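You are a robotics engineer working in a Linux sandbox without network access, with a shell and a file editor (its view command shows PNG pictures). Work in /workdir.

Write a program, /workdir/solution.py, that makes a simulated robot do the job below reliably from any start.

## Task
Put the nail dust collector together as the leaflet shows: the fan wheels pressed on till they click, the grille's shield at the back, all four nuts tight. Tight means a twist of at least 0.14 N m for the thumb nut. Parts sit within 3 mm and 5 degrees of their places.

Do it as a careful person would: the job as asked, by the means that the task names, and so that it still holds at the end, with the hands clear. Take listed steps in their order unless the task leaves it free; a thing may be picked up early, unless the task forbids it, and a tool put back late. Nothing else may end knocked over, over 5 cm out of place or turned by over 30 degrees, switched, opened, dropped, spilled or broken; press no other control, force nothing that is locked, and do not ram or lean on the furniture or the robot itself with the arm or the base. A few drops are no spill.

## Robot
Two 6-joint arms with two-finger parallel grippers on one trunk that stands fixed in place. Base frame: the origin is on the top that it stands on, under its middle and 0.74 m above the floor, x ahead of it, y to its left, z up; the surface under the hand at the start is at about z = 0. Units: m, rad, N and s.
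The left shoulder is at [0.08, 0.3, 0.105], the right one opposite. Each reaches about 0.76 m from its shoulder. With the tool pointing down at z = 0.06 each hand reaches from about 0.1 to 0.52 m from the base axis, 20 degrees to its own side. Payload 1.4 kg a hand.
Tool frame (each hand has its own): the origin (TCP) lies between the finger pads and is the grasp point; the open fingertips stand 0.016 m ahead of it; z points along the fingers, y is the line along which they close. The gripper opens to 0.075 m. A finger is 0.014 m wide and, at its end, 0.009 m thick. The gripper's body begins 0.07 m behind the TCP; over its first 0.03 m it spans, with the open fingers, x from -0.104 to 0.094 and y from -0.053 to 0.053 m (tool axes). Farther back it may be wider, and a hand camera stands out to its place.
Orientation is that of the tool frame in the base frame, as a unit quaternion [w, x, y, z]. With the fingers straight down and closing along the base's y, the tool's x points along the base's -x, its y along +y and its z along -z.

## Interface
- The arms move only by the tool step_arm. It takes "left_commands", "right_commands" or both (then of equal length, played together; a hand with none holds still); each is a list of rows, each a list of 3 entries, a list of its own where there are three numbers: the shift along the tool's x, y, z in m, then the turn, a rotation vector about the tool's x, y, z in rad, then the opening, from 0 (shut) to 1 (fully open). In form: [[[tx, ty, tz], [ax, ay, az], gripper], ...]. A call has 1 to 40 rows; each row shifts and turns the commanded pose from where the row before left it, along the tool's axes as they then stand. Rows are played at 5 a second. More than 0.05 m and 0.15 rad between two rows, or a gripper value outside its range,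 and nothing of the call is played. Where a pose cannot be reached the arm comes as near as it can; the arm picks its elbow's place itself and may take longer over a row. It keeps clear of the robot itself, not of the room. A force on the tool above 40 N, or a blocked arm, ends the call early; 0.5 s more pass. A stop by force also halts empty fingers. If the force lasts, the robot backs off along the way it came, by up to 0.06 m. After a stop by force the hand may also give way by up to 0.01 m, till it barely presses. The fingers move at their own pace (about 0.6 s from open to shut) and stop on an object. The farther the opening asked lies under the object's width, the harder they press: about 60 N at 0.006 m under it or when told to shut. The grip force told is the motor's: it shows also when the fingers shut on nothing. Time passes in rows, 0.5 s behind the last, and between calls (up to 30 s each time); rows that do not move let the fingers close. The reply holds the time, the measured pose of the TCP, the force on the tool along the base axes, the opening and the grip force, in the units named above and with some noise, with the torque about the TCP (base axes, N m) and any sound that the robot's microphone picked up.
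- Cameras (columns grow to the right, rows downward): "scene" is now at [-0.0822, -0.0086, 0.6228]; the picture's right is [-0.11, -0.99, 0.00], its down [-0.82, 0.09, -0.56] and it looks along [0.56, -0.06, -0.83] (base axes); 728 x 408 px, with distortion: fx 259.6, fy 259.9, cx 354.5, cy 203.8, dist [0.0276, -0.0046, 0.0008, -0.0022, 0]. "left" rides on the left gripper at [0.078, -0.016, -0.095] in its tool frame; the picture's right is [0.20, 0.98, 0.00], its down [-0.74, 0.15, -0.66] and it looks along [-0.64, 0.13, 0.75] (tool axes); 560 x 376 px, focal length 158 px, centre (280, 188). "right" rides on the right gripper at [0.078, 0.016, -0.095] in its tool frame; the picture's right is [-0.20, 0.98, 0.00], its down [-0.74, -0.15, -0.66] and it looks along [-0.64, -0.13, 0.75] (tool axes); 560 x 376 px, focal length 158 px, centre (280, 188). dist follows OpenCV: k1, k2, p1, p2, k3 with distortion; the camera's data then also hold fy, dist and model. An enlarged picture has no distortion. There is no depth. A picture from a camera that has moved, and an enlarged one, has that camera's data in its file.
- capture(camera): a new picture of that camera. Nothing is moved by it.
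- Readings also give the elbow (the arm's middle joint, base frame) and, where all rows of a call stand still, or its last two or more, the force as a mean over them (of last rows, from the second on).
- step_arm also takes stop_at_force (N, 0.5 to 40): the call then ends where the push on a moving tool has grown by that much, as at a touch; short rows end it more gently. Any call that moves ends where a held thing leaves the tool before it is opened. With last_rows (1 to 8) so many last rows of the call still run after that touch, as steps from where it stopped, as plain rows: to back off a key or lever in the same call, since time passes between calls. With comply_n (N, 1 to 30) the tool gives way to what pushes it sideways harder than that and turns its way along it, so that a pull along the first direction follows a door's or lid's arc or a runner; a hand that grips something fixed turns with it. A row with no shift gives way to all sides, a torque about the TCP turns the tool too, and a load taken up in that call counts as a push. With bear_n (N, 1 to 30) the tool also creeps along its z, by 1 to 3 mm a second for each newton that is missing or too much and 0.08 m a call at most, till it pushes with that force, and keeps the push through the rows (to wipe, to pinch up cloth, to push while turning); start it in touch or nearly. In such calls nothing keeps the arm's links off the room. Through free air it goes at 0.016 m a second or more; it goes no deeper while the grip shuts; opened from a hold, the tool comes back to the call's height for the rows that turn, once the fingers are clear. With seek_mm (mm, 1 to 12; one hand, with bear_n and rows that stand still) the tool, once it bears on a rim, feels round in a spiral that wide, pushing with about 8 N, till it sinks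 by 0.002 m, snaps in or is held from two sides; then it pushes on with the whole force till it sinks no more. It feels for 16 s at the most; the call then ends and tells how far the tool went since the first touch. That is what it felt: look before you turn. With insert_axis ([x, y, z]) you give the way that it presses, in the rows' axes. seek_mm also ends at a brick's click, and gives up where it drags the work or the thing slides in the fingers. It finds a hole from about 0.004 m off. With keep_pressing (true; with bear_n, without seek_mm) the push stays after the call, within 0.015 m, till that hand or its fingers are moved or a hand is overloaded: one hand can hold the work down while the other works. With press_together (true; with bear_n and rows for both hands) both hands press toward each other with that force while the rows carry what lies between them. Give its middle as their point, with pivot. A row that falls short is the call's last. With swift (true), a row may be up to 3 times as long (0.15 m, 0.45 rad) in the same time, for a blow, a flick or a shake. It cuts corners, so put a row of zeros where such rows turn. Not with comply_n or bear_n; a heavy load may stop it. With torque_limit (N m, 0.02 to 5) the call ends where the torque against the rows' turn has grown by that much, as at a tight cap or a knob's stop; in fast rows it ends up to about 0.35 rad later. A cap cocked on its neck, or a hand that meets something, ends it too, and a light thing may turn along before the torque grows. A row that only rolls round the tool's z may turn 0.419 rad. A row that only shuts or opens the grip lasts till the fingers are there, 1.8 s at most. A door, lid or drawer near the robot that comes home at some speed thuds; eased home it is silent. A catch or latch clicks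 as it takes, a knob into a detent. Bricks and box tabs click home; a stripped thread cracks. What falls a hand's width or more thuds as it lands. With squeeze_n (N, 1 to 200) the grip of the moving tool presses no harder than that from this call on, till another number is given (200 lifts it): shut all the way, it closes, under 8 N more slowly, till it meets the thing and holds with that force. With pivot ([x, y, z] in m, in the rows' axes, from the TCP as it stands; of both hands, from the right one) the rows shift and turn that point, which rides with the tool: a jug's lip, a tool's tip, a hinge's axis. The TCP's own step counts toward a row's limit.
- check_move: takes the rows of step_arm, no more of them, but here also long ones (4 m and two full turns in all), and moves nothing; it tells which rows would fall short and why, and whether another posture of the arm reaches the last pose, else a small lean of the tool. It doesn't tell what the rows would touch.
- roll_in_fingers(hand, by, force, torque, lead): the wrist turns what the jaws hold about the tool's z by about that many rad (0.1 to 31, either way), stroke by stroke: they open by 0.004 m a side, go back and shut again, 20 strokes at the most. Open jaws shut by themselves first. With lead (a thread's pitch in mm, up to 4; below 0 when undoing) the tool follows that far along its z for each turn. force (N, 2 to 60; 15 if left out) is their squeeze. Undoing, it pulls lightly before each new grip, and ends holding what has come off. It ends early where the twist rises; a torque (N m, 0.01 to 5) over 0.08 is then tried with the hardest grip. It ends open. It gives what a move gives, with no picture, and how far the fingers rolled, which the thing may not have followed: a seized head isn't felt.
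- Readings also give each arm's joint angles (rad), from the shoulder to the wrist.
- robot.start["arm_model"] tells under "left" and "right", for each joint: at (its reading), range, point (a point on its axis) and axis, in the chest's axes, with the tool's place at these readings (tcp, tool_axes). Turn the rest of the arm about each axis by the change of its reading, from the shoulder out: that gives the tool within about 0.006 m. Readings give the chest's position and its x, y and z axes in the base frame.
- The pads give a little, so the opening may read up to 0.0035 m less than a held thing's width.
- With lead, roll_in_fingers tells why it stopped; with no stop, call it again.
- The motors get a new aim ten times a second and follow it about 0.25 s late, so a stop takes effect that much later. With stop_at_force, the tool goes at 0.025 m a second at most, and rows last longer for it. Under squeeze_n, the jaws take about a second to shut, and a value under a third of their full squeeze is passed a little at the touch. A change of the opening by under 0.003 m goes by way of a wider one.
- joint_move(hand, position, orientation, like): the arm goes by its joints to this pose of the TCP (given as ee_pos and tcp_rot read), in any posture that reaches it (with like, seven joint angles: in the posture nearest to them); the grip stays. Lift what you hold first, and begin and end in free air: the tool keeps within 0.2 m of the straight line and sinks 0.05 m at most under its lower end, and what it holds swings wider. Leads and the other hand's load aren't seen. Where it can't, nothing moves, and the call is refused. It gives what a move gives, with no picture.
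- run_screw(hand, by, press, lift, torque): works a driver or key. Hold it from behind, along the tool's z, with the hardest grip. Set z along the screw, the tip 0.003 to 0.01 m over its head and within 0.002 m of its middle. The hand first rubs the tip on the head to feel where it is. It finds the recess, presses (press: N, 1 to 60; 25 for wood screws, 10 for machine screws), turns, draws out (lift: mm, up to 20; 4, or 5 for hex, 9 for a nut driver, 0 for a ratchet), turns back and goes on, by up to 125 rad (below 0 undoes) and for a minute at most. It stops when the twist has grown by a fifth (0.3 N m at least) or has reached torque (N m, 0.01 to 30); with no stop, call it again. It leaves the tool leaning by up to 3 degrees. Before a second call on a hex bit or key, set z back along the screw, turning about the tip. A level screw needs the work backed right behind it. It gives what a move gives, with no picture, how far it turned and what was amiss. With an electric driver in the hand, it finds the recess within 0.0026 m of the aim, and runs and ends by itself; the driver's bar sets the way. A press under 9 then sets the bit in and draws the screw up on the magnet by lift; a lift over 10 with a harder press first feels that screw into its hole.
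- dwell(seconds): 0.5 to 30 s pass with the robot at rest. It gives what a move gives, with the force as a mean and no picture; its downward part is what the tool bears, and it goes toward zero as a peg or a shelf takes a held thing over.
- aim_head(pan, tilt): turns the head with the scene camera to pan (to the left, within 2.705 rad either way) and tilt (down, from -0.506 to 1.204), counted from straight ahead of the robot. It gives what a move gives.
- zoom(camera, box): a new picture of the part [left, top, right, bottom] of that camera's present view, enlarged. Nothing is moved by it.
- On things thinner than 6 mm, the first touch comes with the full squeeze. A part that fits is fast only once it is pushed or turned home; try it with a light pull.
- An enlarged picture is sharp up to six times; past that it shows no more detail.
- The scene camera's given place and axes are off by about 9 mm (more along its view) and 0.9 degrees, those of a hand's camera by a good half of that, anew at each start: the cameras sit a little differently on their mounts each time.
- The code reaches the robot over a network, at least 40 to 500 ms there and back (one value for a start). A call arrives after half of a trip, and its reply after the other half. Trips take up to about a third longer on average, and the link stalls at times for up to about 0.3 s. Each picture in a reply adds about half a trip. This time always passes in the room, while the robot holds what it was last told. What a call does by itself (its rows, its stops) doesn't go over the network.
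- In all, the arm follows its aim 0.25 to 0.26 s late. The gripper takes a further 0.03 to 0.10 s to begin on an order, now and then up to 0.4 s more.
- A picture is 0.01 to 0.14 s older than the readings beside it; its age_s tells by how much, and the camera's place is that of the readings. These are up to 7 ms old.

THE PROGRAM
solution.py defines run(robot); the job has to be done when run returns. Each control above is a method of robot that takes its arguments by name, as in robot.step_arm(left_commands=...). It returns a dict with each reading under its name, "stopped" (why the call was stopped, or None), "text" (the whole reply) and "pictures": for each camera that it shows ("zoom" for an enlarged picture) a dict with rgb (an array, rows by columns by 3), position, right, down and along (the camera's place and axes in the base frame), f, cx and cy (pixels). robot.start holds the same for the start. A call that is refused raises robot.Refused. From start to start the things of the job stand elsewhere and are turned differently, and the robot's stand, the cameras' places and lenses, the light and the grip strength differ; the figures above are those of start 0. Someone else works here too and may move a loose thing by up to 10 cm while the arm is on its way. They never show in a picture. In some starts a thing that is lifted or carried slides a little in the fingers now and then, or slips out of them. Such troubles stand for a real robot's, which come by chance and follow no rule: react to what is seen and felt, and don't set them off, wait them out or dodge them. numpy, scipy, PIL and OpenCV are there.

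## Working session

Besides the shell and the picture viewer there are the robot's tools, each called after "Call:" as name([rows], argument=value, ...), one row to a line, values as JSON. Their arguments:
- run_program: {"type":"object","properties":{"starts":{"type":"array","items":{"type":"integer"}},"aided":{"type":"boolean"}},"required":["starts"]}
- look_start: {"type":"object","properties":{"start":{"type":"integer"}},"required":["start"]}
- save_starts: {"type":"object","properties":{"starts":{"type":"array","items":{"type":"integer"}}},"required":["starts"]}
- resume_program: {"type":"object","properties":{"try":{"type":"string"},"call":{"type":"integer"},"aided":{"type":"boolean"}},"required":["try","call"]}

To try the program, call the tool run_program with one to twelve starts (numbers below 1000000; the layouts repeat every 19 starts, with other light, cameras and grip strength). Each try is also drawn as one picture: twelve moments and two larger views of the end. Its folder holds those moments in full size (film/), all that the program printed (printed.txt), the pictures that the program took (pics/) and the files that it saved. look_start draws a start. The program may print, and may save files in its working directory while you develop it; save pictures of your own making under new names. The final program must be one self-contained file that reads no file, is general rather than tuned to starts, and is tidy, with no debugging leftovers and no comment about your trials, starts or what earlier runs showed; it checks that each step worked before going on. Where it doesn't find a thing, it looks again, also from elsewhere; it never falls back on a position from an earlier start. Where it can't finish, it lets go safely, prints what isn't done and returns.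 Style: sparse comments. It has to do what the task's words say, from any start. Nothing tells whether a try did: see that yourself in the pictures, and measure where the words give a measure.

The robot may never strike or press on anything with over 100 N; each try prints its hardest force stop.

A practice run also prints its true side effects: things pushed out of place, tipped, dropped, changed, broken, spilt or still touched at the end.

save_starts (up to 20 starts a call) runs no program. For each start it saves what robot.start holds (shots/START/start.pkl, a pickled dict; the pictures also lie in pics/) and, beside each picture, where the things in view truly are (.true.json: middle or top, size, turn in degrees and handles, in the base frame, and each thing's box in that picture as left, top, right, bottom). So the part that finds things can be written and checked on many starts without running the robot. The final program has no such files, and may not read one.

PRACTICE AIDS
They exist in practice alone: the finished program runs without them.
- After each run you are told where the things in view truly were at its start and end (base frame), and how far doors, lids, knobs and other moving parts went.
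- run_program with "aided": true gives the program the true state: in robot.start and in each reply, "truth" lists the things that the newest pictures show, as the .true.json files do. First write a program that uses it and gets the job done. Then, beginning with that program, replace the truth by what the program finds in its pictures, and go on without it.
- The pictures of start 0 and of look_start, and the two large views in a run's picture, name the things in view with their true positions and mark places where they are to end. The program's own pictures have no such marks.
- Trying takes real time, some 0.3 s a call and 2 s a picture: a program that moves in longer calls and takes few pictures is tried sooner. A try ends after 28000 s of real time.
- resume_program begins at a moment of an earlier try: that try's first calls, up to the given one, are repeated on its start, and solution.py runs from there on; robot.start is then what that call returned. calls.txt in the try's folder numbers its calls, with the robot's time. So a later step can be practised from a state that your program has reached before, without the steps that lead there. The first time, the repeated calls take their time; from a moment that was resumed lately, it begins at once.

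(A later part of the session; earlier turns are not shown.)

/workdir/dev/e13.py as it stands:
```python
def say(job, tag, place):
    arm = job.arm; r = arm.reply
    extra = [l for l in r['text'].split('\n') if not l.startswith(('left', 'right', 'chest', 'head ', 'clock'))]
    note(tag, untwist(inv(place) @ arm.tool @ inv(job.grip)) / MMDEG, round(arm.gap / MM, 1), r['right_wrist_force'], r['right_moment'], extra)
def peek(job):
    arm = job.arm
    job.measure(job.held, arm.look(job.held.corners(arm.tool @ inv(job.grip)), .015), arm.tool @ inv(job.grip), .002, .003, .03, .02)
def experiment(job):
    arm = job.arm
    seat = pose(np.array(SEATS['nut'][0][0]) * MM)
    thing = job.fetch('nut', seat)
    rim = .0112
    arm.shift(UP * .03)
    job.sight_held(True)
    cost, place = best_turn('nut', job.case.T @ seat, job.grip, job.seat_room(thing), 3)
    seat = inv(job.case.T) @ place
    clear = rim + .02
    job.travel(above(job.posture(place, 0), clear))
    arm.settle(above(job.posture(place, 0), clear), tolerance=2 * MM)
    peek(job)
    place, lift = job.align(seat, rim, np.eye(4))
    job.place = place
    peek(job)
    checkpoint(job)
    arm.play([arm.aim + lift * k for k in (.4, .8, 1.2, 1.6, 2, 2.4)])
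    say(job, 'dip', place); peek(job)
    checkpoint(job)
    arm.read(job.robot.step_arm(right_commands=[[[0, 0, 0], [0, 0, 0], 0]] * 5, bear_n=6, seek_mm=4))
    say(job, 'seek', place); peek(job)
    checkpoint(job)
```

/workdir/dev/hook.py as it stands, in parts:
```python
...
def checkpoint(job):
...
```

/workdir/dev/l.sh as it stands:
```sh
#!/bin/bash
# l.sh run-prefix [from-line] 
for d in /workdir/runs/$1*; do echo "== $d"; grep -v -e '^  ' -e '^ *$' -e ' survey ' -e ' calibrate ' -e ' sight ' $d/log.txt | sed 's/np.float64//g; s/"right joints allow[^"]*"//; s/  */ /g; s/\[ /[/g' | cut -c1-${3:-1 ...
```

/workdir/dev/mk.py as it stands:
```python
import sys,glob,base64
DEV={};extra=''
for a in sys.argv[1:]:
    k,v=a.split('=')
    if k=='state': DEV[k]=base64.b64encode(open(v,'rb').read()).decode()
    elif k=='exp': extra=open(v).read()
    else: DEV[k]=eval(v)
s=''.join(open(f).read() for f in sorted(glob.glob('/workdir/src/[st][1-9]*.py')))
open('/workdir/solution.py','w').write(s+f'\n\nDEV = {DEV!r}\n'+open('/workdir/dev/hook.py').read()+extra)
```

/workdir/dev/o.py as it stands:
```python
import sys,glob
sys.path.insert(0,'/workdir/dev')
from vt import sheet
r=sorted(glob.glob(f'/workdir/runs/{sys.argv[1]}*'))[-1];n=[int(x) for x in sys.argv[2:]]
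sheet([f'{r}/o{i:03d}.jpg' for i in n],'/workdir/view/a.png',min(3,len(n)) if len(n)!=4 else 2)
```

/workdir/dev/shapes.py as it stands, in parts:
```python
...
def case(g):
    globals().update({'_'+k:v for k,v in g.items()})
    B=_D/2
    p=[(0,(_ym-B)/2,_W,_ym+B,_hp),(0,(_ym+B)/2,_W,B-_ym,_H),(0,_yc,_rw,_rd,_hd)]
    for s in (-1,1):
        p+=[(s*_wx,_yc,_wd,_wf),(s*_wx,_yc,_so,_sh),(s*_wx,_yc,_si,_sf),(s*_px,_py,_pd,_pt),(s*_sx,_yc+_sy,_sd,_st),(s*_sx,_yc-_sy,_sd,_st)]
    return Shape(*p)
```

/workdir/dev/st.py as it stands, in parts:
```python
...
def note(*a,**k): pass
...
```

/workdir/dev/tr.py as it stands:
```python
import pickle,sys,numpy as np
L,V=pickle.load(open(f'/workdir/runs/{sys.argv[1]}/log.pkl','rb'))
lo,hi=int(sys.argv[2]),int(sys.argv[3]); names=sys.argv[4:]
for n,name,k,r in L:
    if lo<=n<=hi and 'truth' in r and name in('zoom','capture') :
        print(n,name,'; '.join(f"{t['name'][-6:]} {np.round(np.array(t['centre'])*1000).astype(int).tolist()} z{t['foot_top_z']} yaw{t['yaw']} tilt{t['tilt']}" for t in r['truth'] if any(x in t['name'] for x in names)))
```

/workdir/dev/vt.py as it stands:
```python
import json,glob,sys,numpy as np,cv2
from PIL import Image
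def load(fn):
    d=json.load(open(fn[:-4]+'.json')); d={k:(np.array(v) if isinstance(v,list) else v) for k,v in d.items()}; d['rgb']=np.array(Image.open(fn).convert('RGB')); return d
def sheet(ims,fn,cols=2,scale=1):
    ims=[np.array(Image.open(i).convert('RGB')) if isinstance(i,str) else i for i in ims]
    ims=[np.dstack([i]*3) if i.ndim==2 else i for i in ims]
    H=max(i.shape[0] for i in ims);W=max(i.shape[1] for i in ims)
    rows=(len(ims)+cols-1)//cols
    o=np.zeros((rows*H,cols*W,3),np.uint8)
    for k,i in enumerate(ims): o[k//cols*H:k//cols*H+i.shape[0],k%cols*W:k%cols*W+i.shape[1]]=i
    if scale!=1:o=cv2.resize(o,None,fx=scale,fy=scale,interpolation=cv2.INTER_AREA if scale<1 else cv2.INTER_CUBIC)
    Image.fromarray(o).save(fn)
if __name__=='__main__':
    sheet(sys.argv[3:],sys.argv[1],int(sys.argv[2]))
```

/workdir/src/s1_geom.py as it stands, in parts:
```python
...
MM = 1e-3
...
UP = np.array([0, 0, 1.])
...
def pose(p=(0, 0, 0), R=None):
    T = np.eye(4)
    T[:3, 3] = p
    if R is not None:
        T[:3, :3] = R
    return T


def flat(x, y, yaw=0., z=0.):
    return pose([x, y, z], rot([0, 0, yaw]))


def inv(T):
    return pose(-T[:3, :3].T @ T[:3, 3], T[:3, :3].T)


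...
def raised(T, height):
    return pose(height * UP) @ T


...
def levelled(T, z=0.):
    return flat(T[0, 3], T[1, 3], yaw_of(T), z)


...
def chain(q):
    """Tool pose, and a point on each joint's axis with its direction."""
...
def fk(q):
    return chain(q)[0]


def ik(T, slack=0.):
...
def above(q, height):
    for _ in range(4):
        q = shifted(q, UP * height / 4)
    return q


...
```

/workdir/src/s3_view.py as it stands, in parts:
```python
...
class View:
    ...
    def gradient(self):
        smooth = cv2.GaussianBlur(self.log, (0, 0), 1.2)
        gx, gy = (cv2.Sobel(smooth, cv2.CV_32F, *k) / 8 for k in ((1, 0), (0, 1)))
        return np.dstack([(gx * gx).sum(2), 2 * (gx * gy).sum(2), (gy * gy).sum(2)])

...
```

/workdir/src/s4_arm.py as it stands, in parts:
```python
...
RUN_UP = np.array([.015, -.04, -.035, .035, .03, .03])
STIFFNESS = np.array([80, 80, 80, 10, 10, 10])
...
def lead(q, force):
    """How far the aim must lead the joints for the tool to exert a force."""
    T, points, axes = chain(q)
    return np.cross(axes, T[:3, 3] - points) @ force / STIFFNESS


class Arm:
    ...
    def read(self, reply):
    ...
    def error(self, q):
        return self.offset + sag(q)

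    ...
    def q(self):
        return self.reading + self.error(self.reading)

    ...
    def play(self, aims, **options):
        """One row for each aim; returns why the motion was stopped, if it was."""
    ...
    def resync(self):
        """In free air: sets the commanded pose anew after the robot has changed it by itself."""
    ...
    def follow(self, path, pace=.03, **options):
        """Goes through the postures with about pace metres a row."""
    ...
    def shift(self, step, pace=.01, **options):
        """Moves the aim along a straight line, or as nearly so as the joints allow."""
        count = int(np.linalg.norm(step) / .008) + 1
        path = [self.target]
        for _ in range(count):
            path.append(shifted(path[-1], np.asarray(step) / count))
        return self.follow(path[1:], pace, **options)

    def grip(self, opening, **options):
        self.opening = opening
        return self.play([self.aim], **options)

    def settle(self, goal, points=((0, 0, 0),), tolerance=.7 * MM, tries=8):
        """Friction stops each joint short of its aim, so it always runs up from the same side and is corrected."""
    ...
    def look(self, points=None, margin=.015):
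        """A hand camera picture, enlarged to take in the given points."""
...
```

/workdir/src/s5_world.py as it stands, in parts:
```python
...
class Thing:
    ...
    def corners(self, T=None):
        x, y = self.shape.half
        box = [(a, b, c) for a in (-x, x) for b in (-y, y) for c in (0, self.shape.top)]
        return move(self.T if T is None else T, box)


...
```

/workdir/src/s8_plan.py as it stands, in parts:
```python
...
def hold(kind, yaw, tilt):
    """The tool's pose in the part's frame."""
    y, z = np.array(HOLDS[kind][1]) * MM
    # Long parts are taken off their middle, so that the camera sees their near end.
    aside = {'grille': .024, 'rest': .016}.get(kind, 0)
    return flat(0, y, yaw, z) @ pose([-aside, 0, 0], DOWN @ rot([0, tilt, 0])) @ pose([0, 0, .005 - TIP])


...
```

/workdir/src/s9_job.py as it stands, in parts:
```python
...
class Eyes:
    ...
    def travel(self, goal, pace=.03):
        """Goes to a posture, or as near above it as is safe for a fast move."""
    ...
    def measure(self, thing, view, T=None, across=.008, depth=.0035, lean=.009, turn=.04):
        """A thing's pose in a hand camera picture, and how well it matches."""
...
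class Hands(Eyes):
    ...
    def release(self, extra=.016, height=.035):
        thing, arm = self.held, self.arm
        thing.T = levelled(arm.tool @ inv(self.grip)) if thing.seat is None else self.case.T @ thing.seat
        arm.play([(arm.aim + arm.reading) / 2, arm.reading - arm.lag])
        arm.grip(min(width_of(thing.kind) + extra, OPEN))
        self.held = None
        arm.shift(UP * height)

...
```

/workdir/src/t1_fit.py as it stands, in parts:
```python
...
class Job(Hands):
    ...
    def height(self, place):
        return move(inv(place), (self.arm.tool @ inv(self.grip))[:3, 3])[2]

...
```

Call:
resume_program(try="027_start2", call=497, aided=true)

```text
start 2: the program ran to its end; ended at 899 s after 40 calls; force stops 0; side effects: dc nut3 is still touched; picture: runs/028_start2/film.png
truly, at the start (base frame, m): dust collector case middle [0.486, -0.269, 0.041], turned 143.0 degrees; fan motor middle [0.291, 0.009, 0.014], turned -33.0 degrees; pleated filter middle [0.548, -0.476, 0.011], turned 134.0 degrees; fan motor middle [0.264, -0.107, 0.014], turned -133.0 degrees; pleated filter middle [0.657, -0.524, 0.011], turned 145.0 degrees; fan guard middle [0.486, -0.584, 0.011], turned -54.0 degrees; top grille middle [0.317, -0.406, 0.014], turned 141.0 degrees; wrist rest middle [0.713, -0.428, 0.018], turned 135.0 degrees; fan wheel middle [0.19, -0.23, 0.008], turned -34.0 degrees; fan wheel middle [0.063, -0.103, 0.008], turned -21.0 degrees; thumb nut middle [0.348, -0.121, 0.008], turned -135.0 degrees; thumb nut middle [0.403, -0.017, 0.008], turned 113.0 degrees; thumb nut middle [0.231, -0.154, 0.008], turned -58.0 degrees; thumb nut middle [0.171, -0.094, 0.008], turned 83.0 degrees; bamboo tray middle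 [0.288, 0.391, 0.015], turned 45.0 degrees; dust collector leaflet middle [0.242, -0.609, 0.133], turned 132.0 degrees
truly, at the end (base frame, m): dust collector case middle [0.392, -0.183, 0.041], turned 111.0 degrees; pleated filter middle [0.379, -0.235, 0.056], turned -69.0 degrees; pleated filter middle [0.348, -0.153, 0.056], turned -69.0 degrees; fan guard middle [0.365, -0.195, 0.053], turned -69.0 degrees; top grille middle [0.366, -0.194, 0.081], turned 111.0 degrees; wrist rest middle [0.713, -0.428, 0.018], turned 135.0 degrees; thumb nut middle [0.199, 0.045, 0.008], turned -89.0 degrees; thumb nut middle [0.403, -0.017, 0.008], turned 113.0 degrees; thumb nut middle [0.231, -0.154, 0.008], turned -58.0 degrees; thumb nut middle [0.434, -0.272, 0.083], turned 17.0 degrees; bamboo tray middle [0.288, 0.391, 0.015], turned 45.0 degrees; dust collector leaflet middle [0.242, -0.609, 0.133], turned 132.0 degrees
```

```bash
cd /workdir; dev/l.sh 028 40 400; python3 dev/tr.py 028_start2 505 600 nut | cut -c1-200; ls runs/028_start2
```

```text
== /workdir/runs/028_start2
497 0s fetch nut [172.5 -92.4] [(2.0), (2.0), (2.1)] 
500 820s measure nut 0.61 [2.1 -1.5 -0.2 -0.4 -0.5 -0.5] #1
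503 825s at grasp nut 0.5 [0.8 0.4 1.8 -0.6 -0.2 -0.1] [-0.3 -0.5 0.5 -0.3 0.4 -0.2] 
504 826s grip 20.5 52.8 [0.7 0. 2.1 -0. -0.1 -0. ] 
506 827s held 1 0.6 [0.8 0. -1.8 -0.3 -1.3 -0. ] #2
511 837s measure nut 0.5 [0.2 0.5 -0.3 1. -0.2 0. ] #3
512 837s measure grille 0.66 [0.2 -3.4 -1.2 0.1 0.1 0.1] #4
517 847s held 0.4 0.54 [0.7 0.1 -1.1 -1.1 1.7 -0. ] #5
518 847s measure grille 0.68 [0.8 0.8 -0.8 0.5 -0.2 0.4] #6
518 847s hover 0.45 [1.3 1.3 9.5 1.7 -1.8 -0.5] 
527 865s held 0.4 0.58 [0.1 0.1 -0.1 0.1 -0.2 -0. ] #7
528 865s measure grille 0.64 [-0.5 -1.1 -1.1 -0. 0.3 -0.3] #8
528 865s hover 0.77 [-0.2 -0.8 9.7 -0.6 0.3 0.1] 
531 873s held 0.4 0.61 [0. 0.1 -0. 0.2 -0.1 -0. ] #9
532 873s measure grille 0.68 [0.5 0.2 -0.7 0.2 -0.3 0.2] #10
532 873s hover 0.31 [0.3 0.1 12.3 0.4 -0.6 -0. ] 
533 873s measure nut 0.46 [-0.4 -0.3 0.5 0.1 1. -0. ] #11
533 873s CHECKPOINT 8 
534 880s dip [0. 0.1 10.9 0.2 -0.3 0.1] 20.5 [0.5, 1.1, 5.5] [-0.06, 0.08, -0.02] [] 
535 880s measure nut 0.45 [-0.3 -0.3 0.4 0.1 0.6 0.1] #12
535 880s CHECKPOINT 8 
536 899s seek [0.7 -1.3 2.8 -1.8 0.5 -1.1] 20.5 [-5.0, 2.8, 8.2] [-0.6, -0.01, -0.07] ['the right tool went since the first touch: [0.0002, 0.0, -0.0006]'] 
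537 899s measure nut 0.43 [-0.2 -0.4 1.6 1.5 -0.8 0.2] #13
537 899s CHECKPOINT 8 
537 899s real 149 cpu 21 
506 zoom mb nut [199, 45, 8] z[0.0, 0.017] yaw-89.0 tilt0; mb nut [403, -17, 8] z[0.0, 0.017] yaw113.0 tilt0; mb nut [231, -154, 8] z[0.0, 0.017] yaw-58.0 tilt0; mb nut [171, -95, 33] z[0.024, 0.042] 
511 zoom mb nut [199, 45, 8] z[0.0, 0.017] yaw-89.0 tilt0; mb nut [403, -17, 8] z[0.0, 0.017] yaw113.0 tilt0; mb nut [231, -154, 8] z[0.0, 0.017] yaw-58.0 tilt0; mb nut [433, -274, 109] z[0.101, 0.118
512 zoom mb nut [199, 45, 8] z[0.0, 0.017] yaw-89.0 tilt0; mb nut [403, -17, 8] z[0.0, 0.017] yaw113.0 tilt0; mb nut [231, -154, 8] z[0.0, 0.017] yaw-58.0 tilt0; mb nut [433, -274, 109] z[0.101, 0.118
517 zoom mb nut [199, 45, 8] z[0.0, 0.017] yaw-89.0 tilt0; mb nut [403, -17, 8] z[0.0, 0.017] yaw113.0 tilt0; mb nut [231, -154, 8] z[0.0, 0.017] yaw-58.0 tilt0; mb nut [437, -273, 92] z[0.083, 0.1] y
518 zoom mb nut [199, 45, 8] z[0.0, 0.017] yaw-89.0 tilt0; mb nut [403, -17, 8] z[0.0, 0.017] yaw113.0 tilt0; mb nut [231, -154, 8] z[0.0, 0.017] yaw-58.0 tilt0; mb nut [437, -273, 92] z[0.083, 0.1] y
527 zoom mb nut [199, 45, 8] z[0.0, 0.017] yaw-89.0 tilt0; mb nut [403, -17, 8] z[0.0, 0.017] yaw113.0 tilt0; mb nut [231, -154, 8] z[0.0, 0.017] yaw-58.0 tilt0; mb nut [435, -273, 93] z[0.085, 0.101]
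528 zoom mb nut [199, 45, 8] z[0.0, 0.017] yaw-89.0 tilt0; mb nut [403, -17, 8] z[0.0, 0.017] yaw113.0 tilt0; mb nut [231, -154, 8] z[0.0, 0.017] yaw-58.0 tilt0; mb nut [434, -273, 92] z[0.084, 0.101]
531 zoom mb nut [199, 45, 8] z[0.0, 0.017] yaw-89.0 tilt0; mb nut [403, -17, 8] z[0.0, 0.017] yaw113.0 tilt0; mb nut [231, -154, 8] z[0.0, 0.017] yaw-58.0 tilt0; mb nut [435, -273, 95] z[0.086, 0.103]
532 zoom mb nut [199, 45, 8] z[0.0, 0.017] yaw-89.0 tilt0; mb nut [403, -17, 8] z[0.0, 0.017] yaw113.0 tilt0; mb nut [231, -154, 8] z[0.0, 0.017] yaw-58.0 tilt0; mb nut [435, -273, 95] z[0.086, 0.103]
533 zoom mb nut [199, 45, 8] z[0.0, 0.017] yaw-89.0 tilt0; mb nut [403, -17, 8] z[0.0, 0.017] yaw113.0 tilt0; mb nut [231, -154, 8] z[0.0, 0.017] yaw-58.0 tilt0; mb nut [435, -273, 94] z[0.086, 0.103]
535 zoom mb nut [199, 45, 8] z[0.0, 0.017] yaw-89.0 tilt0; mb nut [403, -17, 8] z[0.0, 0.017] yaw113.0 tilt0; mb nut [231, -154, 8] z[0.0, 0.017] yaw-58.0 tilt0; mb nut [435, -273, 89] z[0.081, 0.098]
537 zoom mb nut [199, 45, 8] z[0.0, 0.017] yaw-89.0 tilt0; mb nut [403, -17, 8] z[0.0, 0.017] yaw113.0 tilt0; mb nut [231, -154, 8] z[0.0, 0.017] yaw-58.0 tilt0; mb nut [434, -272, 83] z[0.075, 0.091]
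calls.txt
film
film.png
log.pkl
log.txt
o001.jpg
o002.jpg
o003.jpg
o004.jpg
o005.jpg
o006.jpg
o007.jpg
o008.jpg
o009.jpg
o010.jpg
o011.jpg
o012.jpg
o013.jpg
pics
printed.txt
solution.py
state533.z
state535.z
state537.z
```

```bash
cd /workdir; python3 - <<'E'
s=open('dev/e13.py').read()
head=s[:s.index('def experiment')]
open('dev/e14.py','w').write(head+'''def experiment(job):
    arm = job.arm; place = job.place
    for i in range(8):
        arm.read(job.robot.roll_in_fingers(hand='right', by=9, force=15, torque=.2, lead=.8))
        say(job, 'roll', place); peek(job)
        if arm.reply['stopped']: break
''')
E
python3 dev/mk.py state=runs/028_start2/state537.z exp=dev/e14.py
```

```text
(no output)
```

Call:
resume_program(try="028_start2", call=537, aided=true)

```text
start 2: the program ran to its end; ended at 925 s after 2 calls; force stops 0; side effects: dc grille is still touched; dc nut3 is still touched; picture: runs/029_start2/film.png
truly, at the start (base frame, m): dust collector case middle [0.486, -0.269, 0.041], turned 143.0 degrees; fan motor middle [0.291, 0.009, 0.014], turned -33.0 degrees; pleated filter middle [0.548, -0.476, 0.011], turned 134.0 degrees; fan motor middle [0.264, -0.107, 0.014], turned -133.0 degrees; pleated filter middle [0.657, -0.524, 0.011], turned 145.0 degrees; fan guard middle [0.486, -0.584, 0.011], turned -54.0 degrees; top grille middle [0.317, -0.406, 0.014], turned 141.0 degrees; wrist rest middle [0.713, -0.428, 0.018], turned 135.0 degrees; fan wheel middle [0.19, -0.23, 0.008], turned -34.0 degrees; fan wheel middle [0.063, -0.103, 0.008], turned -21.0 degrees; thumb nut middle [0.348, -0.121, 0.008], turned -135.0 degrees; thumb nut middle [0.403, -0.017, 0.008], turned 113.0 degrees; thumb nut middle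 [0.231, -0.154, 0.008], turned -58.0 degrees; thumb nut middle [0.171, -0.094, 0.008], turned 83.0 degrees; bamboo tray middle [0.288, 0.391, 0.015], turned 45.0 degrees; dust collector leaflet middle [0.242, -0.609, 0.133], turned 132.0 degrees
truly, at the end (base frame, m): dust collector case middle [0.392, -0.183, 0.041], turned 111.0 degrees; pleated filter middle [0.38, -0.235, 0.056], turned -69.0 degrees; pleated filter middle [0.348, -0.153, 0.056], turned -69.0 degrees; fan guard middle [0.365, -0.194, 0.053], turned -69.0 degrees; top grille middle [0.365, -0.194, 0.081], turned 112.0 degrees; wrist rest middle [0.713, -0.428, 0.018], turned 135.0 degrees; thumb nut middle [0.199, 0.045, 0.008], turned -89.0 degrees; thumb nut middle [0.403, -0.017, 0.008], turned 113.0 degrees; thumb nut middle [0.231, -0.154, 0.008], turned -58.0 degrees; thumb nut middle [0.434, -0.272, 0.083], turned -7.0 degrees; bamboo tray middle [0.288, 0.391, 0.015], turned 45.0 degrees; dust collector leaflet middle [0.242, -0.609, 0.133], turned 132.0 degrees
```

```bash
cd /workdir; dev/l.sh 029 40 400; python3 - <<'E'
import pickle
L,V=pickle.load(open('/workdir/runs/029_start2/log.pkl','rb'))
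for n,name,k,r in L:
    if name=='roll_in_fingers': print(n,name,k,'\n'.join(l for l in r['text'].split('\n') if not l.startswith(('left','chest','head '))))
E
python3 dev/o.py 029_start2 1; cp view/a.png view/b.png; python3 dev/o.py 028_start2 3 11 12 13
```

```text
== /workdir/runs/029_start2
538 925s STOPPED roll_in_fingers the grip shut on nothing 
538 925s roll [11.9 -17.1 -2.8 -2.5 -1.3 -130.8] 0.1 [1.9, -0.8, 1.0] [0.0, 0.12, 0.02] ['fingers rolled: 1.937', 'strokes: 3', 'stopped: the grip shut on nothing'] 
539 925s measure nut 0.01 [4.2 -4.4 -6.9 0.6 -4.6 -1. ] #1
539 925s real 64 cpu 2 
538 roll_in_fingers {'hand': 'right', 'by': 9, 'force': 15, 'torque': 0.2, 'lead': 0.8} clock: 924.9
right_ee_pos: [0.4253, -0.2868, 0.0939]
right_tcp_rot: [0.025, 0.87, 0.491, 0.035]
right_wrist_force: [1.9, -0.8, 1.0]
right_mean force: [1.77, -0.78, 2.14]
right_moment: [0.0, 0.12, 0.02]
right_finger_gap: 0.0001
right_grip_force: 0.0
right_joint angles: [-0.07, 0.201, 0.0, 1.738, 1.117, 1.574, 2.046]
right_elbow: [0.1324, -0.3039, 0.3656]
fingers rolled: 1.937
strokes: 3
stopped: the grip shut on nothing
```

View /workdir/view/a.png

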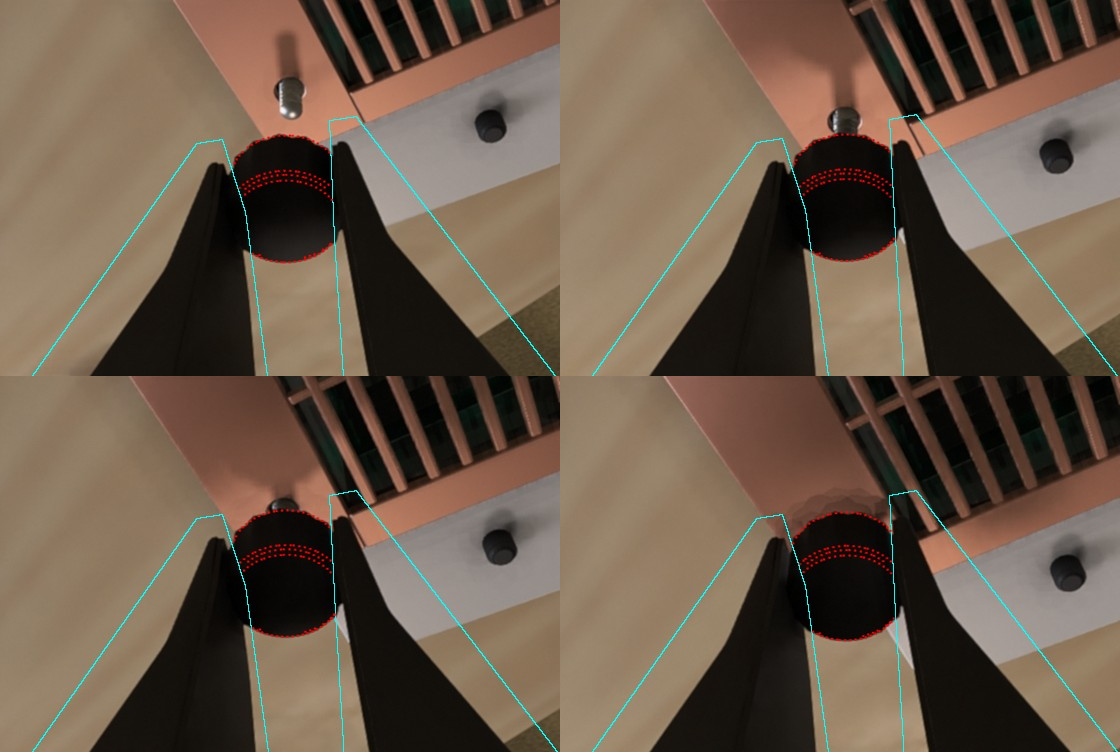

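View /workdir/view/b.png

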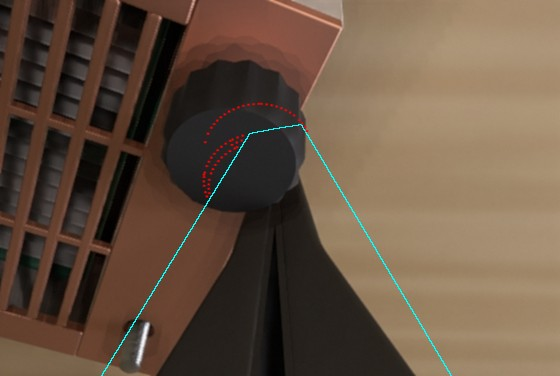

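```bash
cd /workdir; python3 - <<'E'
s=open('dev/e13.py').read()
head=s[:s.index('def experiment')]
open('dev/e15.py','w').write(head+'''
BAND = np.array([4, 10, 6, 7, 7, 8]) * 1e-3
def guess_aim(arm):
    T, points, axes = chain(arm.reading)
    r = arm.reply
    return arm.reading - (np.cross(axes, T[:3, 3] - points) @ r['right_wrist_force'] + axes @ r['right_moment']) / STIFFNESS
def experiment(job):
    arm = job.arm; place = job.place; nut = job.held
    base = arm.aim.copy()
    for force in (3, 6, 9, 12):
        arm.play([base + lead(arm.q, -force * UP)] * 2)
        say(job, f'press {force}', place); note((guess_aim(arm) - arm.aim) * 1e3)
        if job.height(place) < .006: break
    peek(job)
    axis = levelled(arm.tool @ inv(job.grip), place[2, 3] + .005)
    nut.seat = inv(job.case.T) @ axis
    job.release(.014, .04)
    job.seated['nut', 0] = nut
    note('lag', arm.lag * 1e3, (guess_aim(arm) - arm.aim) * 1e3)
    arm.adrift = True; arm.resync(); note('resync', arm.adrift, (arm.reading - arm.aim) * 1e3, (guess_aim(arm) - arm.aim) * 1e3)
    arm.lag = BAND * np.sign(RUN_UP)
    job.axis = axis
    checkpoint(job)
    G = hold('nut', 0, 0) @ pose([0, 0, -.002])
    def arc(axis):
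        qs = [ik(axis @ flat(0, 0, -a) @ G) for a in np.arange(0, 4 * np.pi, .12)]
        ok = [q is not None and abs(q[5]) < 1.8 for q in qs]
        i = next(i for i in range(1, len(qs)) if ok[i] and not ok[i - 1])
        return np.array(qs[i:i + ok[i:].index(False)])
    path = arc(axis)
    note('arc', len(path), path[0], path[-1])
    job.travel(above(path[0], .03))
    arm.settle(above(path[0], .022), tolerance=1.5 * MM)
    T, quality = job.measure(nut, arm.look(nut.corners(), .015), axis, .002, .001, .01, .02)
    for stroke in range(3):
        path = arc(axis)
        miss = arm.settle(path[0], tolerance=MM)
        job.grip = inv(axis) @ fk(path[0]); job.held = nut
        say(job, f'start {miss / MM:.1f}', axis)
        arm.grip(0, squeeze_n=15)
        say(job, 'shut', axis); note(arm.reply['right_grip_force'])
        aims = path - [arm.error(q) for q in path] - arm.lag + BAND * (np.sign(RUN_UP) + np.tanh(np.gradient(path, axis=0) / .002)) + [lead(q, -3 * UP) for q in path]
        for part in np.array_split(aims[1:], 4):
            arm.play(part)
            say(job, 'turn', axis)
        arm.grip(.036); say(job, 'open', axis)
        peek(job); job.held = None
        arm.follow(list(path[::-1] + RUN_UP * np.linspace(0, .5, len(path))[:, None]))
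        axis = raised(axis, -.0004)
    job.axis = axis
    checkpoint(job)
''')
E
python3 dev/mk.py state=runs/028_start2/state535.z exp=dev/e15.py
```

```text
(no output)
```

Call:
resume_program(try="028_start2", call=535, aided=true)

```text
start 2: the program ran to its end; ended at 974 s after 41 calls; force stops 0; side effects: none; picture: runs/030_start2/film.png
truly, at the start (base frame, m): dust collector case middle [0.486, -0.269, 0.041], turned 143.0 degrees; fan motor middle [0.291, 0.009, 0.014], turned -33.0 degrees; pleated filter middle [0.548, -0.476, 0.011], turned 134.0 degrees; fan motor middle [0.264, -0.107, 0.014], turned -133.0 degrees; pleated filter middle [0.657, -0.524, 0.011], turned 145.0 degrees; fan guard middle [0.486, -0.584, 0.011], turned -54.0 degrees; top grille middle [0.317, -0.406, 0.014], turned 141.0 degrees; wrist rest middle [0.713, -0.428, 0.018], turned 135.0 degrees; fan wheel middle [0.19, -0.23, 0.008], turned -34.0 degrees; fan wheel middle [0.063, -0.103, 0.008], turned -21.0 degrees; thumb nut middle [0.348, -0.121, 0.008], turned -135.0 degrees; thumb nut middle [0.403, -0.017, 0.008], turned 113.0 degrees; thumb nut middle [0.231, -0.154, 0.008], turned -58.0 degrees; thumb nut middle [0.171, -0.094, 0.008], turned 83.0 degrees; bamboo tray middle [0.288, 0.391, 0.015], turned 45.0 degrees; dust collector leaflet middle [0.242, -0.609, 0.133], turned 132.0 degrees
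truly, at the end (base frame, m): dust collector case middle [0.393, -0.183, 0.041], turned 111.0 degrees; pleated filter middle [0.38, -0.235, 0.056], turned -68.0 degrees; pleated filter middle [0.348, -0.153, 0.056], turned -69.0 degrees; fan guard middle [0.365, -0.195, 0.053], turned -68.0 degrees; top grille middle [0.366, -0.195, 0.081], turned 111.0 degrees; wrist rest middle [0.713, -0.428, 0.018], turned 135.0 degrees; thumb nut middle [0.199, 0.045, 0.008], turned -89.0 degrees; thumb nut middle [0.403, -0.017, 0.008], turned 113.0 degrees; thumb nut middle [0.231, -0.154, 0.008], turned -58.0 degrees; thumb nut middle [0.503, -0.278, 0.008], turned -59.0 degrees; bamboo tray middle [0.288, 0.391, 0.015], turned 45.0 degrees; dust collector leaflet middle [0.242, -0.609, 0.133], turned 132.0 degrees
```

```bash
cd /workdir; cat > dev/tn.py <<'E'
import pickle,sys,numpy as np,glob
L,V=pickle.load(open(sorted(glob.glob(f'/workdir/runs/{sys.argv[1]}*'))[-1]+'/log.pkl','rb'))
for n,name,k,r in L:
    if 'truth' in r and name in('zoom','capture') :
        print(n,'; '.join(f"{t['name'][-4:]} {np.round(np.array(t['centre'])*1000).astype(int).tolist()} z{t['foot_top_z'][0]} yaw{t['yaw']:.0f} tilt{t['tilt']}" for t in r['truth'] if ('nut' in t['name'] and (t['centre'][2]>.012 or t['tilt'])) or 'case' in t['name']))
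E
dev/l.sh 030 70 200; python3 dev/tn.py 030; python3 dev/o.py 030_start2 1 2 3 4
```

```text
== /workdir/runs/030_start2
536 881s press 3 [-0.1 0.4 10. 0.1 -0.3 0.1] 20.6 [-6.2, 0.1, 5.6] [0.01, 0.07, 0.01] [] 
536 881s [-1.6 -10.5 -16.5 -156.7 19.2 -3. ] 
537 882s press 6 [0.1 0.7 9.2 -0.1 -0.2 0.1] 20.6 [-5.0, 0.2, 7.4] [-0.02, 0.1, 0.02] [] 
537 882s [-2. -10.5 -19.3 -118.8 15.7 -1.1] 
538 884s press 9 [0.5 0.7 9. -0.1 -0.2 -0. ] 20.6 [1.1, 0.4, 13.7] [-0.08, 0.26, -0.02] [] 
538 884s [-1.6 4.2 7.5 15.9 4. -1. ] 
539 885s press 12 [0.1 1.1 8.2 -0.2 -0.2 0.1] 20.6 [-2.7, -1.0, 13.8] [0.01, 0.2, -0.01] [] 
539 885s [5. -5.3 -10.4 -60.8 -6.3 2.7] 
540 885s measure nut 0.44 [-0.1 0. 0. 0.1 0.6 0.3] #1
543 891s lag [0.6 -9.2 -4.2 -2.4 11.5 3.6] [8.8 6.5 -17.7 -69.8 -7.4 8.1] 
544 892s resync False [0.9 19.2 0.4 -1.7 6.7 0. ] [3.9 13. 0.1 37.6 -15.8 4. ] 
544 892s CHECKPOINT 9 
544 892s arc 32 [0.2 0.3 1.6 1.3 1.6 -1.7] [-0. 0.3 1.6 1.3 1.6 1.7] 
548 899s measure nut 0.14 [10.4 4.7 -5. -0.6 -3.5 -0.7] #2
549 902s start 0.4 [-0.3 -0.3 0.9 0.3 0.1 -0.3] 35.6 [-0.5, 1.4, 2.6] [-0.04, 0.03, -0.09] [] 
550 906s shut [-1. -3.1 -2.8 -0.7 0.3 -0.1] 4.6 [-2.9, 0.1, -0.3] [0.02, -0.07, 0.0] [] 
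550 906s 17.0 
551 908s turn [-1.1 -2.7 -3.6 -1. -0.5 -54.5] 4.6 [-4.7, 0.3, 0.5] [0.06, -0.01, 0.14] [] 
552 910s turn [-0.2 -1.9 -3.3 -0.3 -0.7 -109.3] 4.4 [-1.8, -0.9, 2.5] [-0.01, 0.17, 0.1] [] 
553 913s turn [0.6 -2. -3. 0.1 -1.5 -164.5] 4.4 [5.7, 0.2, 3.4] [0.05, 0.03, 0.08] [] 
554 915s turn [-0.7 -2.8 -3. -0.7 1.5 147.7] 4.4 [6.0, -0.1, 4.8] [-0.07, 0.04, 0.09] [] 
555 916s open [-0.9 -3.6 -4.5 -0.5 1.7 147.4] 36.2 [3.3, -1.2, 2.7] [0.0, 0.07, 0.04] [] 
556 916s measure nut 0.21 [9.6 7.5 -1.6 4.8 -3.5 -1.6] #3
559 928s start 0.9 [-0.9 0.5 -0.7 0.1 0.2 -0.1] 36.2 [0.1, 0.2, 2.8] [-0.06, 0.06, -0.04] [] 
560 931s shut [-0.8 -2.8 -4.3 -1. 0.3 0.1] 4.4 [-0.5, 1.6, 1.8] [-0.07, 0.07, -0.02] [] 
560 931s 14.4 
561 933s turn [-1.1 -2.8 -4.9 -0.6 -0.2 -54.7] 4.4 [-4.0, -0.1, 0.6] [-0.02, 0.1, 0.08] [] 
562 936s turn [-0.4 -1.7 -4.3 -0.8 -0.5 -109.7] 4.4 [2.0, -0.4, 2.2] [-0.03, 0.13, 0.14] [] 
563 938s turn [0.7 -1.7 -4.2 -0.5 -1.3 -164.7] 4.4 [10.8, -0.2, 3.8] [0.05, 0.1, 0.13] [] 
564 940s turn [0.3 -3. -4.4 -0.6 1. 147.4] 4.4 [6.9, -0.4, 3.0] [-0.07, -0.02, 0.09] [] 
565 941s open [-0.3 -3.2 -5. -0.4 1.3 147. ] 36.5 [4.0, -0.9, 1.1] [0.02, 0.02, 0.09] [] 
566 941s measure nut 0.24 [10. 8. 0.2 5.2 -2.9 -2.2] #4
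568 952s start 0.8 [0.7 0.2 -1.7 -0.1 0. 0.2] 36.5 [-3.9, -0.1, -1.3] [-0.04, -0.1, -0.1] [] 
569 954s shut [1.2 -2.4 -2.4 -0.6 0.3 0. ] 4.3 [1.0, 1.2, 3.0] [-0.08, 0.11, -0.05] [] 
569 954s 13.0 
570 957s turn [-0.5 -3.5 -2.7 -0.8 -0.4 -54.6] 4.3 [-6.7, -0.8, 0.1] [-0.1, -0.01, 0.1] [] 
571 959s turn [-0.7 -1.9 -2.2 -0.2 -0.6 -109.7] 4.3 [2.4, 0.7, 1.5] [-0.04, 0.15, 0.09] [] 
572 962s turn [-0.1 -1.3 -1.9 0. -0.9 -165.1] 4.3 [9.1, -0.2, 4.6] [0.03, 0.09, 0.12] [] 
573 964s turn [-1.5 -1.9 -2.5 -0.6 0.9 147.3] 4.3 [3.0, 0.0, 2.6] [-0.09, -0.03, 0.13] [] 
574 965s open [-1.8 -3.1 -4.3 -0.6 1.3 146.9] 36.4 [3.2, -0.6, 1.9] [0.05, 0.05, 0.1] [] 
575 965s measure nut 0.21 [5.3 10.9 -6.1 0.7 -2.9 -2. ] #5
576 973s CHECKPOINT 9 
576 973s real 174 cpu 11 
540 case [392, -183, 41] z0.0 yaw111 tilt0;  nut [435, -273, 89] z0.08 yaw14 tilt1
548 case [392, -183, 41] z0.0 yaw111 tilt0
556 case [392, -183, 41] z0.0 yaw111 tilt0
566 case [393, -183, 41] z0.0 yaw111 tilt0
575 case [393, -183, 41] z0.0 yaw111 tilt0
```

View /workdir/view/a.png

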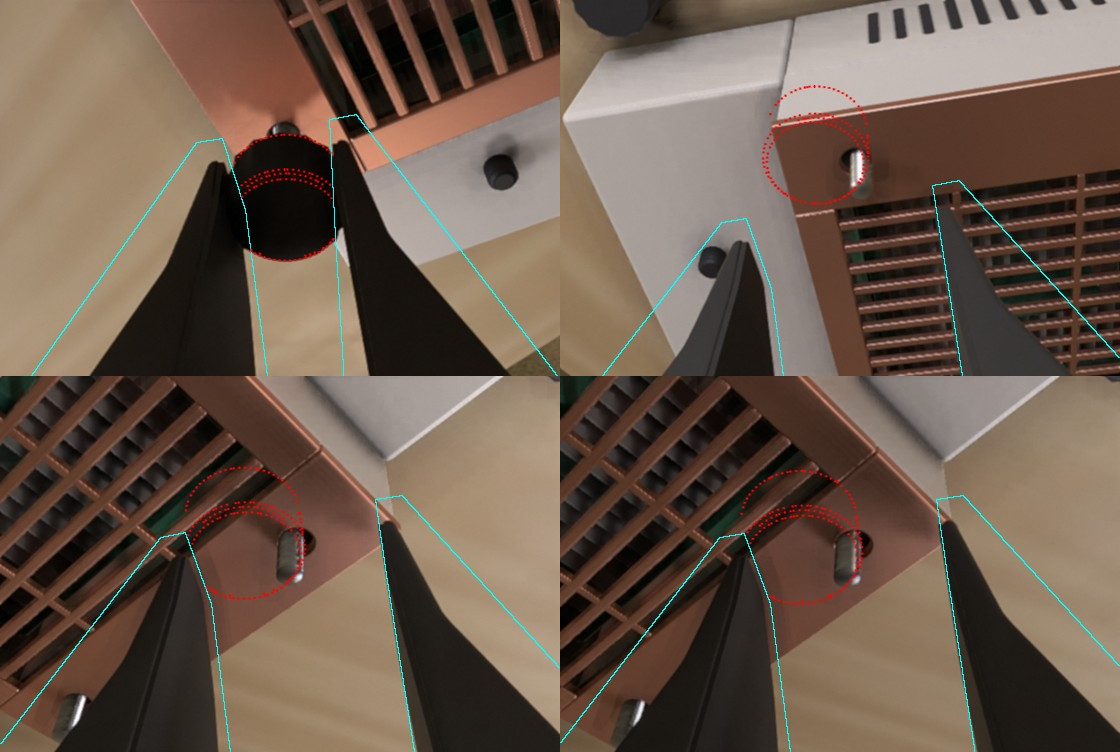

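```bash
cd /workdir; python3 - <<'E'
s=open('dev/e13.py').read()
head=s[:s.index('def experiment')]
open('dev/e16.py','w').write(head+'''
BAND = np.array([4, 10, 6, 7, 7, 8]) * 1e-3
G = hold('nut', 0, 0) @ pose([0, 0, -.002])
def arc(axis):
    qs = [ik(axis @ flat(0, 0, -a) @ G) for a in np.arange(0, 4 * np.pi, .12)]
    ok = [q is not None and abs(q[5]) < 1.8 for q in qs]
    i = next(i for i in range(1, len(qs)) if ok[i] and not ok[i - 1])
    return np.array(qs[i:i + ok[i:].index(False)])
def experiment(job):
    arm = job.arm; place = job.place; nut = job.held
    arm.aim = arm.reading.copy(); arm.adrift = True; arm.resync()
    say(job, 'resync', place); note(arm.adrift, (arm.reading - arm.aim) * 1e3)
    arm.lag = BAND * np.sign(RUN_UP)
    peek(job)
    axis = levelled(arm.tool @ inv(job.grip), place[2, 3] + .005)
    nut.seat = inv(job.case.T) @ axis
    arm.grip(.036); say(job, 'opened', place)
    job.held = None; nut.T = axis
    arm.shift(UP * .03)
    job.seated['nut', 0] = nut
    job.axis = axis
    checkpoint(job)
    path = arc(axis)
    job.travel(above(path[0], .03))
    arm.settle(above(path[0], .022), tolerance=1.5 * MM)
    T, quality = job.measure(nut, arm.look(nut.corners(), .015), axis, .002, .001, .01, .02)
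    axis = levelled(T, axis[2, 3])
    for stroke in range(3):
        path = arc(axis)
        miss = arm.settle(path[0], tolerance=MM)
        job.grip = inv(axis) @ fk(path[0]); job.held = nut
        say(job, f'start {miss / MM:.1f}', axis)
        peek(job)
        arm.play([arm.reading])
        say(job, 'neutral', axis)
        arm.grip(0, squeeze_n=15)
        say(job, 'shut', axis); note(arm.reply['right_grip_force'])
        aims = path - [arm.error(q) for q in path] + BAND * np.tanh(np.gradient(path, axis=0) / .002) + [lead(q, -2 * UP) for q in path]
        for part in np.array_split(aims[1:], 4):
            arm.play(part)
            say(job, 'turn', axis)
        arm.grip(.036); say(job, 'open', axis)
        peek(job); job.held = None
        arm.follow(list(path[::-1] + RUN_UP * np.linspace(0, .5, len(path))[:, None]))
        axis = raised(axis, -.0004)
    job.axis = axis
    checkpoint(job)
''')
E
python3 dev/mk.py state=runs/028_start2/state537.z exp=dev/e16.py
```

```text
(no output)
```

Call:
resume_program(try="028_start2", call=537, aided=true)

```text
start 2: the program ran to its end; ended at 985 s after 45 calls; force stops 0; side effects: none; picture: runs/031_start2/film.png
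truly, at the start (base frame, m): dust collector case middle [0.486, -0.269, 0.041], turned 143.0 degrees; fan motor middle [0.291, 0.009, 0.014], turned -33.0 degrees; pleated filter middle [0.548, -0.476, 0.011], turned 134.0 degrees; fan motor middle [0.264, -0.107, 0.014], turned -133.0 degrees; pleated filter middle [0.657, -0.524, 0.011], turned 145.0 degrees; fan guard middle [0.486, -0.584, 0.011], turned -54.0 degrees; top grille middle [0.317, -0.406, 0.014], turned 141.0 degrees; wrist rest middle [0.713, -0.428, 0.018], turned 135.0 degrees; fan wheel middle [0.19, -0.23, 0.008], turned -34.0 degrees; fan wheel middle [0.063, -0.103, 0.008], turned -21.0 degrees; thumb nut middle [0.348, -0.121, 0.008], turned -135.0 degrees; thumb nut middle [0.403, -0.017, 0.008], turned 113.0 degrees; thumb nut middle [0.231, -0.154, 0.008], turned -58.0 degrees; thumb nut middle [0.171, -0.094, 0.008], turned 83.0 degrees; bamboo tray middle [0.288, 0.391, 0.015], turned 45.0 degrees; dust collector leaflet middle [0.242, -0.609, 0.133], turned 132.0 degrees
truly, at the end (base frame, m): dust collector case middle [0.392, -0.183, 0.041], turned 111.0 degrees; pleated filter middle [0.379, -0.235, 0.056], turned -69.0 degrees; pleated filter middle [0.348, -0.153, 0.056], turned -69.0 degrees; fan guard middle [0.365, -0.195, 0.053], turned -69.0 degrees; top grille middle [0.366, -0.194, 0.081], turned 111.0 degrees; wrist rest middle [0.713, -0.428, 0.018], turned 135.0 degrees; thumb nut middle [0.199, 0.045, 0.008], turned -89.0 degrees; thumb nut middle [0.403, -0.017, 0.008], turned 113.0 degrees; thumb nut middle [0.231, -0.154, 0.008], turned -58.0 degrees; thumb nut middle [0.434, -0.273, 0.082], turned 95.0 degrees; bamboo tray middle [0.288, 0.391, 0.015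], turned 45.0 degrees; dust collector leaflet middle [0.242, -0.609, 0.133], turned 132.0 degrees
```

```bash
cd /workdir; dev/l.sh 031 70 200; python3 dev/tn.py 031; python3 dev/o.py 031_start2 1 2 3 4 5 6
```

```text
== /workdir/runs/031_start2
538 888s resync [-0.5 -2.6 5.4 -1.5 0.3 -0.5] 20.8 [-11.5, 0.2, -3.6] [-0.46, -0.28, 0.08] [] 
538 888s False [4.2 -13.6 8.9 -1.4 2.4 -7.1] 
539 888s measure nut 0.48 [0.1 0.4 0.3 1.8 -0.9 -0. ] #1
540 891s opened [-0.3 -2.4 5.6 -1.5 0.2 -0.5] 35.8 [-6.6, 0.8, -0.9] [-0.03, 0.01, 0.0] [] 
541 892s CHECKPOINT 9 
545 899s measure nut 0.54 [0.6 0.5 1.8 0.2 -0.3 -0.2] #2
548 906s start 1.1 [-0.2 1.3 1.3 0.1 0. -0. ] 35.8 [1.1, 1.9, 2.7] [-0.05, 0.06, -0.06] [] 
549 906s measure nut 0.48 [1.5 -1.5 1.9 -0.8 -1.4 -0.4] #3
550 910s neutral [-0.3 0.5 0.9 -0.2 -0.1 -0. ] 35.8 [-1.4, 0.0, -0.5] [-0.02, -0.01, 0.02] [] 
551 911s shut [-0.5 0.3 1.2 -0.2 -0. -0. ] 21.1 [1.1, 1.7, 1.0] [-0.01, 0.08, -0.03] [] 
551 911s 14.1 
552 914s turn [-0.5 -0.6 -0.3 -0. -0.2 -54.7] 21.1 [-9.3, -0.9, -0.2] [0.06, -0.11, 0.1] [] 
553 916s turn [-0.5 0.5 0.6 0.4 0. -109.6] 21.1 [3.0, 0.6, 2.2] [-0.07, 0.14, 0.12] [] 
554 918s turn [-0.9 0.8 0.8 0.1 0.5 -164.8] 21.1 [6.7, 1.1, 4.2] [-0.05, 0.14, 0.11] [] 
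555 920s turn [-0.9 0.9 0.5 -0.1 -0.3 147.3] 21.1 [8.5, -0.3, 4.8] [-0.1, 0.22, 0.12] [] 
556 922s open [-2. -1.9 -2.5 -0.1 0.5 147.1] 36.5 [3.0, -1.0, 2.7] [0.03, 0.02, 0.06] [] 
557 922s measure nut 0.51 [1.3 -2.5 4.8 -1.4 0.2 0.5] #4
559 932s start 0.5 [0.5 -0.2 -0.4 -0.1 0. 0.2] 36.5 [-4.9, -0.1, -1.8] [0.0, -0.07, -0.08] [] 
560 932s measure nut 0.42 [0.5 0.3 2.5 0.8 -1.4 0.2] #5
561 935s neutral [0.2 -0.1 -0.4 -0.2 -0.1 0.2] 36.5 [0.2, 1.0, -0.1] [-0.01, 0.02, 0.0] [] 
562 937s shut [-0.2 -0. -0.4 -0.2 -0. 0.2] 21.1 [0.5, 1.4, 0.4] [-0.02, 0.01, -0.03] [] 
562 937s 13.2 
563 939s turn [-0.4 -1.3 -1.5 -0.5 -0.1 -54.8] 21.1 [-6.9, 0.0, -0.2] [-0.05, -0.08, 0.11] [] 
564 942s turn [-1.1 -0.3 -0.9 -0.1 0.1 -109.9] 21.0 [3.0, 1.7, 1.5] [-0.12, 0.05, 0.08] [] 
565 944s turn [-1.4 0.5 -0.7 -0.4 0.1 -164.6] 21.0 [5.2, 1.0, 2.7] [-0.1, 0.0, 0.14] [] 
566 946s turn [-2.3 1.3 -1.3 0.2 0.5 147.3] 21.0 [0.3, 0.0, -0.1] [-0.11, -0.14, 0.13] [] 
567 947s open [-1.5 0.9 -1.1 0.2 0.5 147.2] 36.1 [2.5, -0.2, 0.2] [0.06, 0.01, 0.06] [] 
568 947s measure nut 0.46 [0.4 0. 3.7 -0.5 -0.3 -0.1] #6
572 961s start 1.0 [0.8 -0.6 -1.5 0.1 0. 0.3] 36.1 [0.1, 0.4, 2.0] [-0.04, 0.08, -0.06] [] 
573 961s measure nut 0.42 [-0.3 0.6 3.3 0.1 -0.7 -0.2] #7
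574 964s neutral [0.7 -0.6 -1. 0. -0. 0.2] 36.1 [0.3, 0.5, -0.1] [-0.02, 0.0, -0.01] [] 
575 966s shut [0.5 -0. -1.1 0.1 -0.1 0.4] 20.9 [0.5, 0.2, 0.5] [0.05, 0.1, -0.03] [] 
575 966s 14.1 
576 968s turn [-0.2 -1.6 -2.2 -0.6 -0.4 -54.7] 20.9 [-6.1, -2.3, 0.7] [-0.04, 0.04, 0.07] [] 
577 971s turn [-1.4 -1.2 -1.7 -0.4 -0.5 -109.9] 20.9 [-1.0, 1.5, 1.5] [-0.12, 0.08, 0.14] [] 
578 973s turn [-1.8 0.2 -1.2 -0.2 -0.1 -164.8] 20.9 [9.9, 1.0, 4.4] [-0.04, 0.27, 0.13] [] 
579 975s turn [-1.8 1.2 -1.4 0.2 -0. 147.2] 20.9 [6.3, -0.4, 2.1] [-0.04, 0.0, 0.02] [] 
580 976s open [-3.1 -1.2 -3.8 0.4 0.6 147. ] 36.0 [0.1, -0.4, -0.4] [0.06, -0.01, 0.08] [] 
581 976s measure nut 0.47 [-0.2 -2. 5.8 -0.6 0.3 0.6] #8
582 984s CHECKPOINT 9 
582 984s real 154 cpu 15 
539 case [392, -183, 41] z0.0 yaw111 tilt0;  nut [434, -273, 83] z0.075 yaw16 tilt0
545 case [392, -183, 41] z0.0 yaw111 tilt0;  nut [434, -273, 83] z0.075 yaw16 tilt0
549 case [392, -183, 41] z0.0 yaw111 tilt0;  nut [434, -273, 83] z0.075 yaw16 tilt0
557 case [392, -183, 41] z0.0 yaw111 tilt0;  nut [434, -272, 83] z0.074 yaw163 tilt0
560 case [392, -183, 41] z0.0 yaw111 tilt0;  nut [434, -272, 83] z0.074 yaw163 tilt0
568 case [392, -183, 41] z0.0 yaw111 tilt0;  nut [434, -272, 82] z0.074 yaw-51 tilt0
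573 case [392, -183, 41] z0.0 yaw111 tilt0;  nut [434, -272, 82] z0.074 yaw-51 tilt0
581 case [392, -183, 41] z0.0 yaw111 tilt0;  nut [434, -273, 82] z0.073 yaw95 tilt0
```

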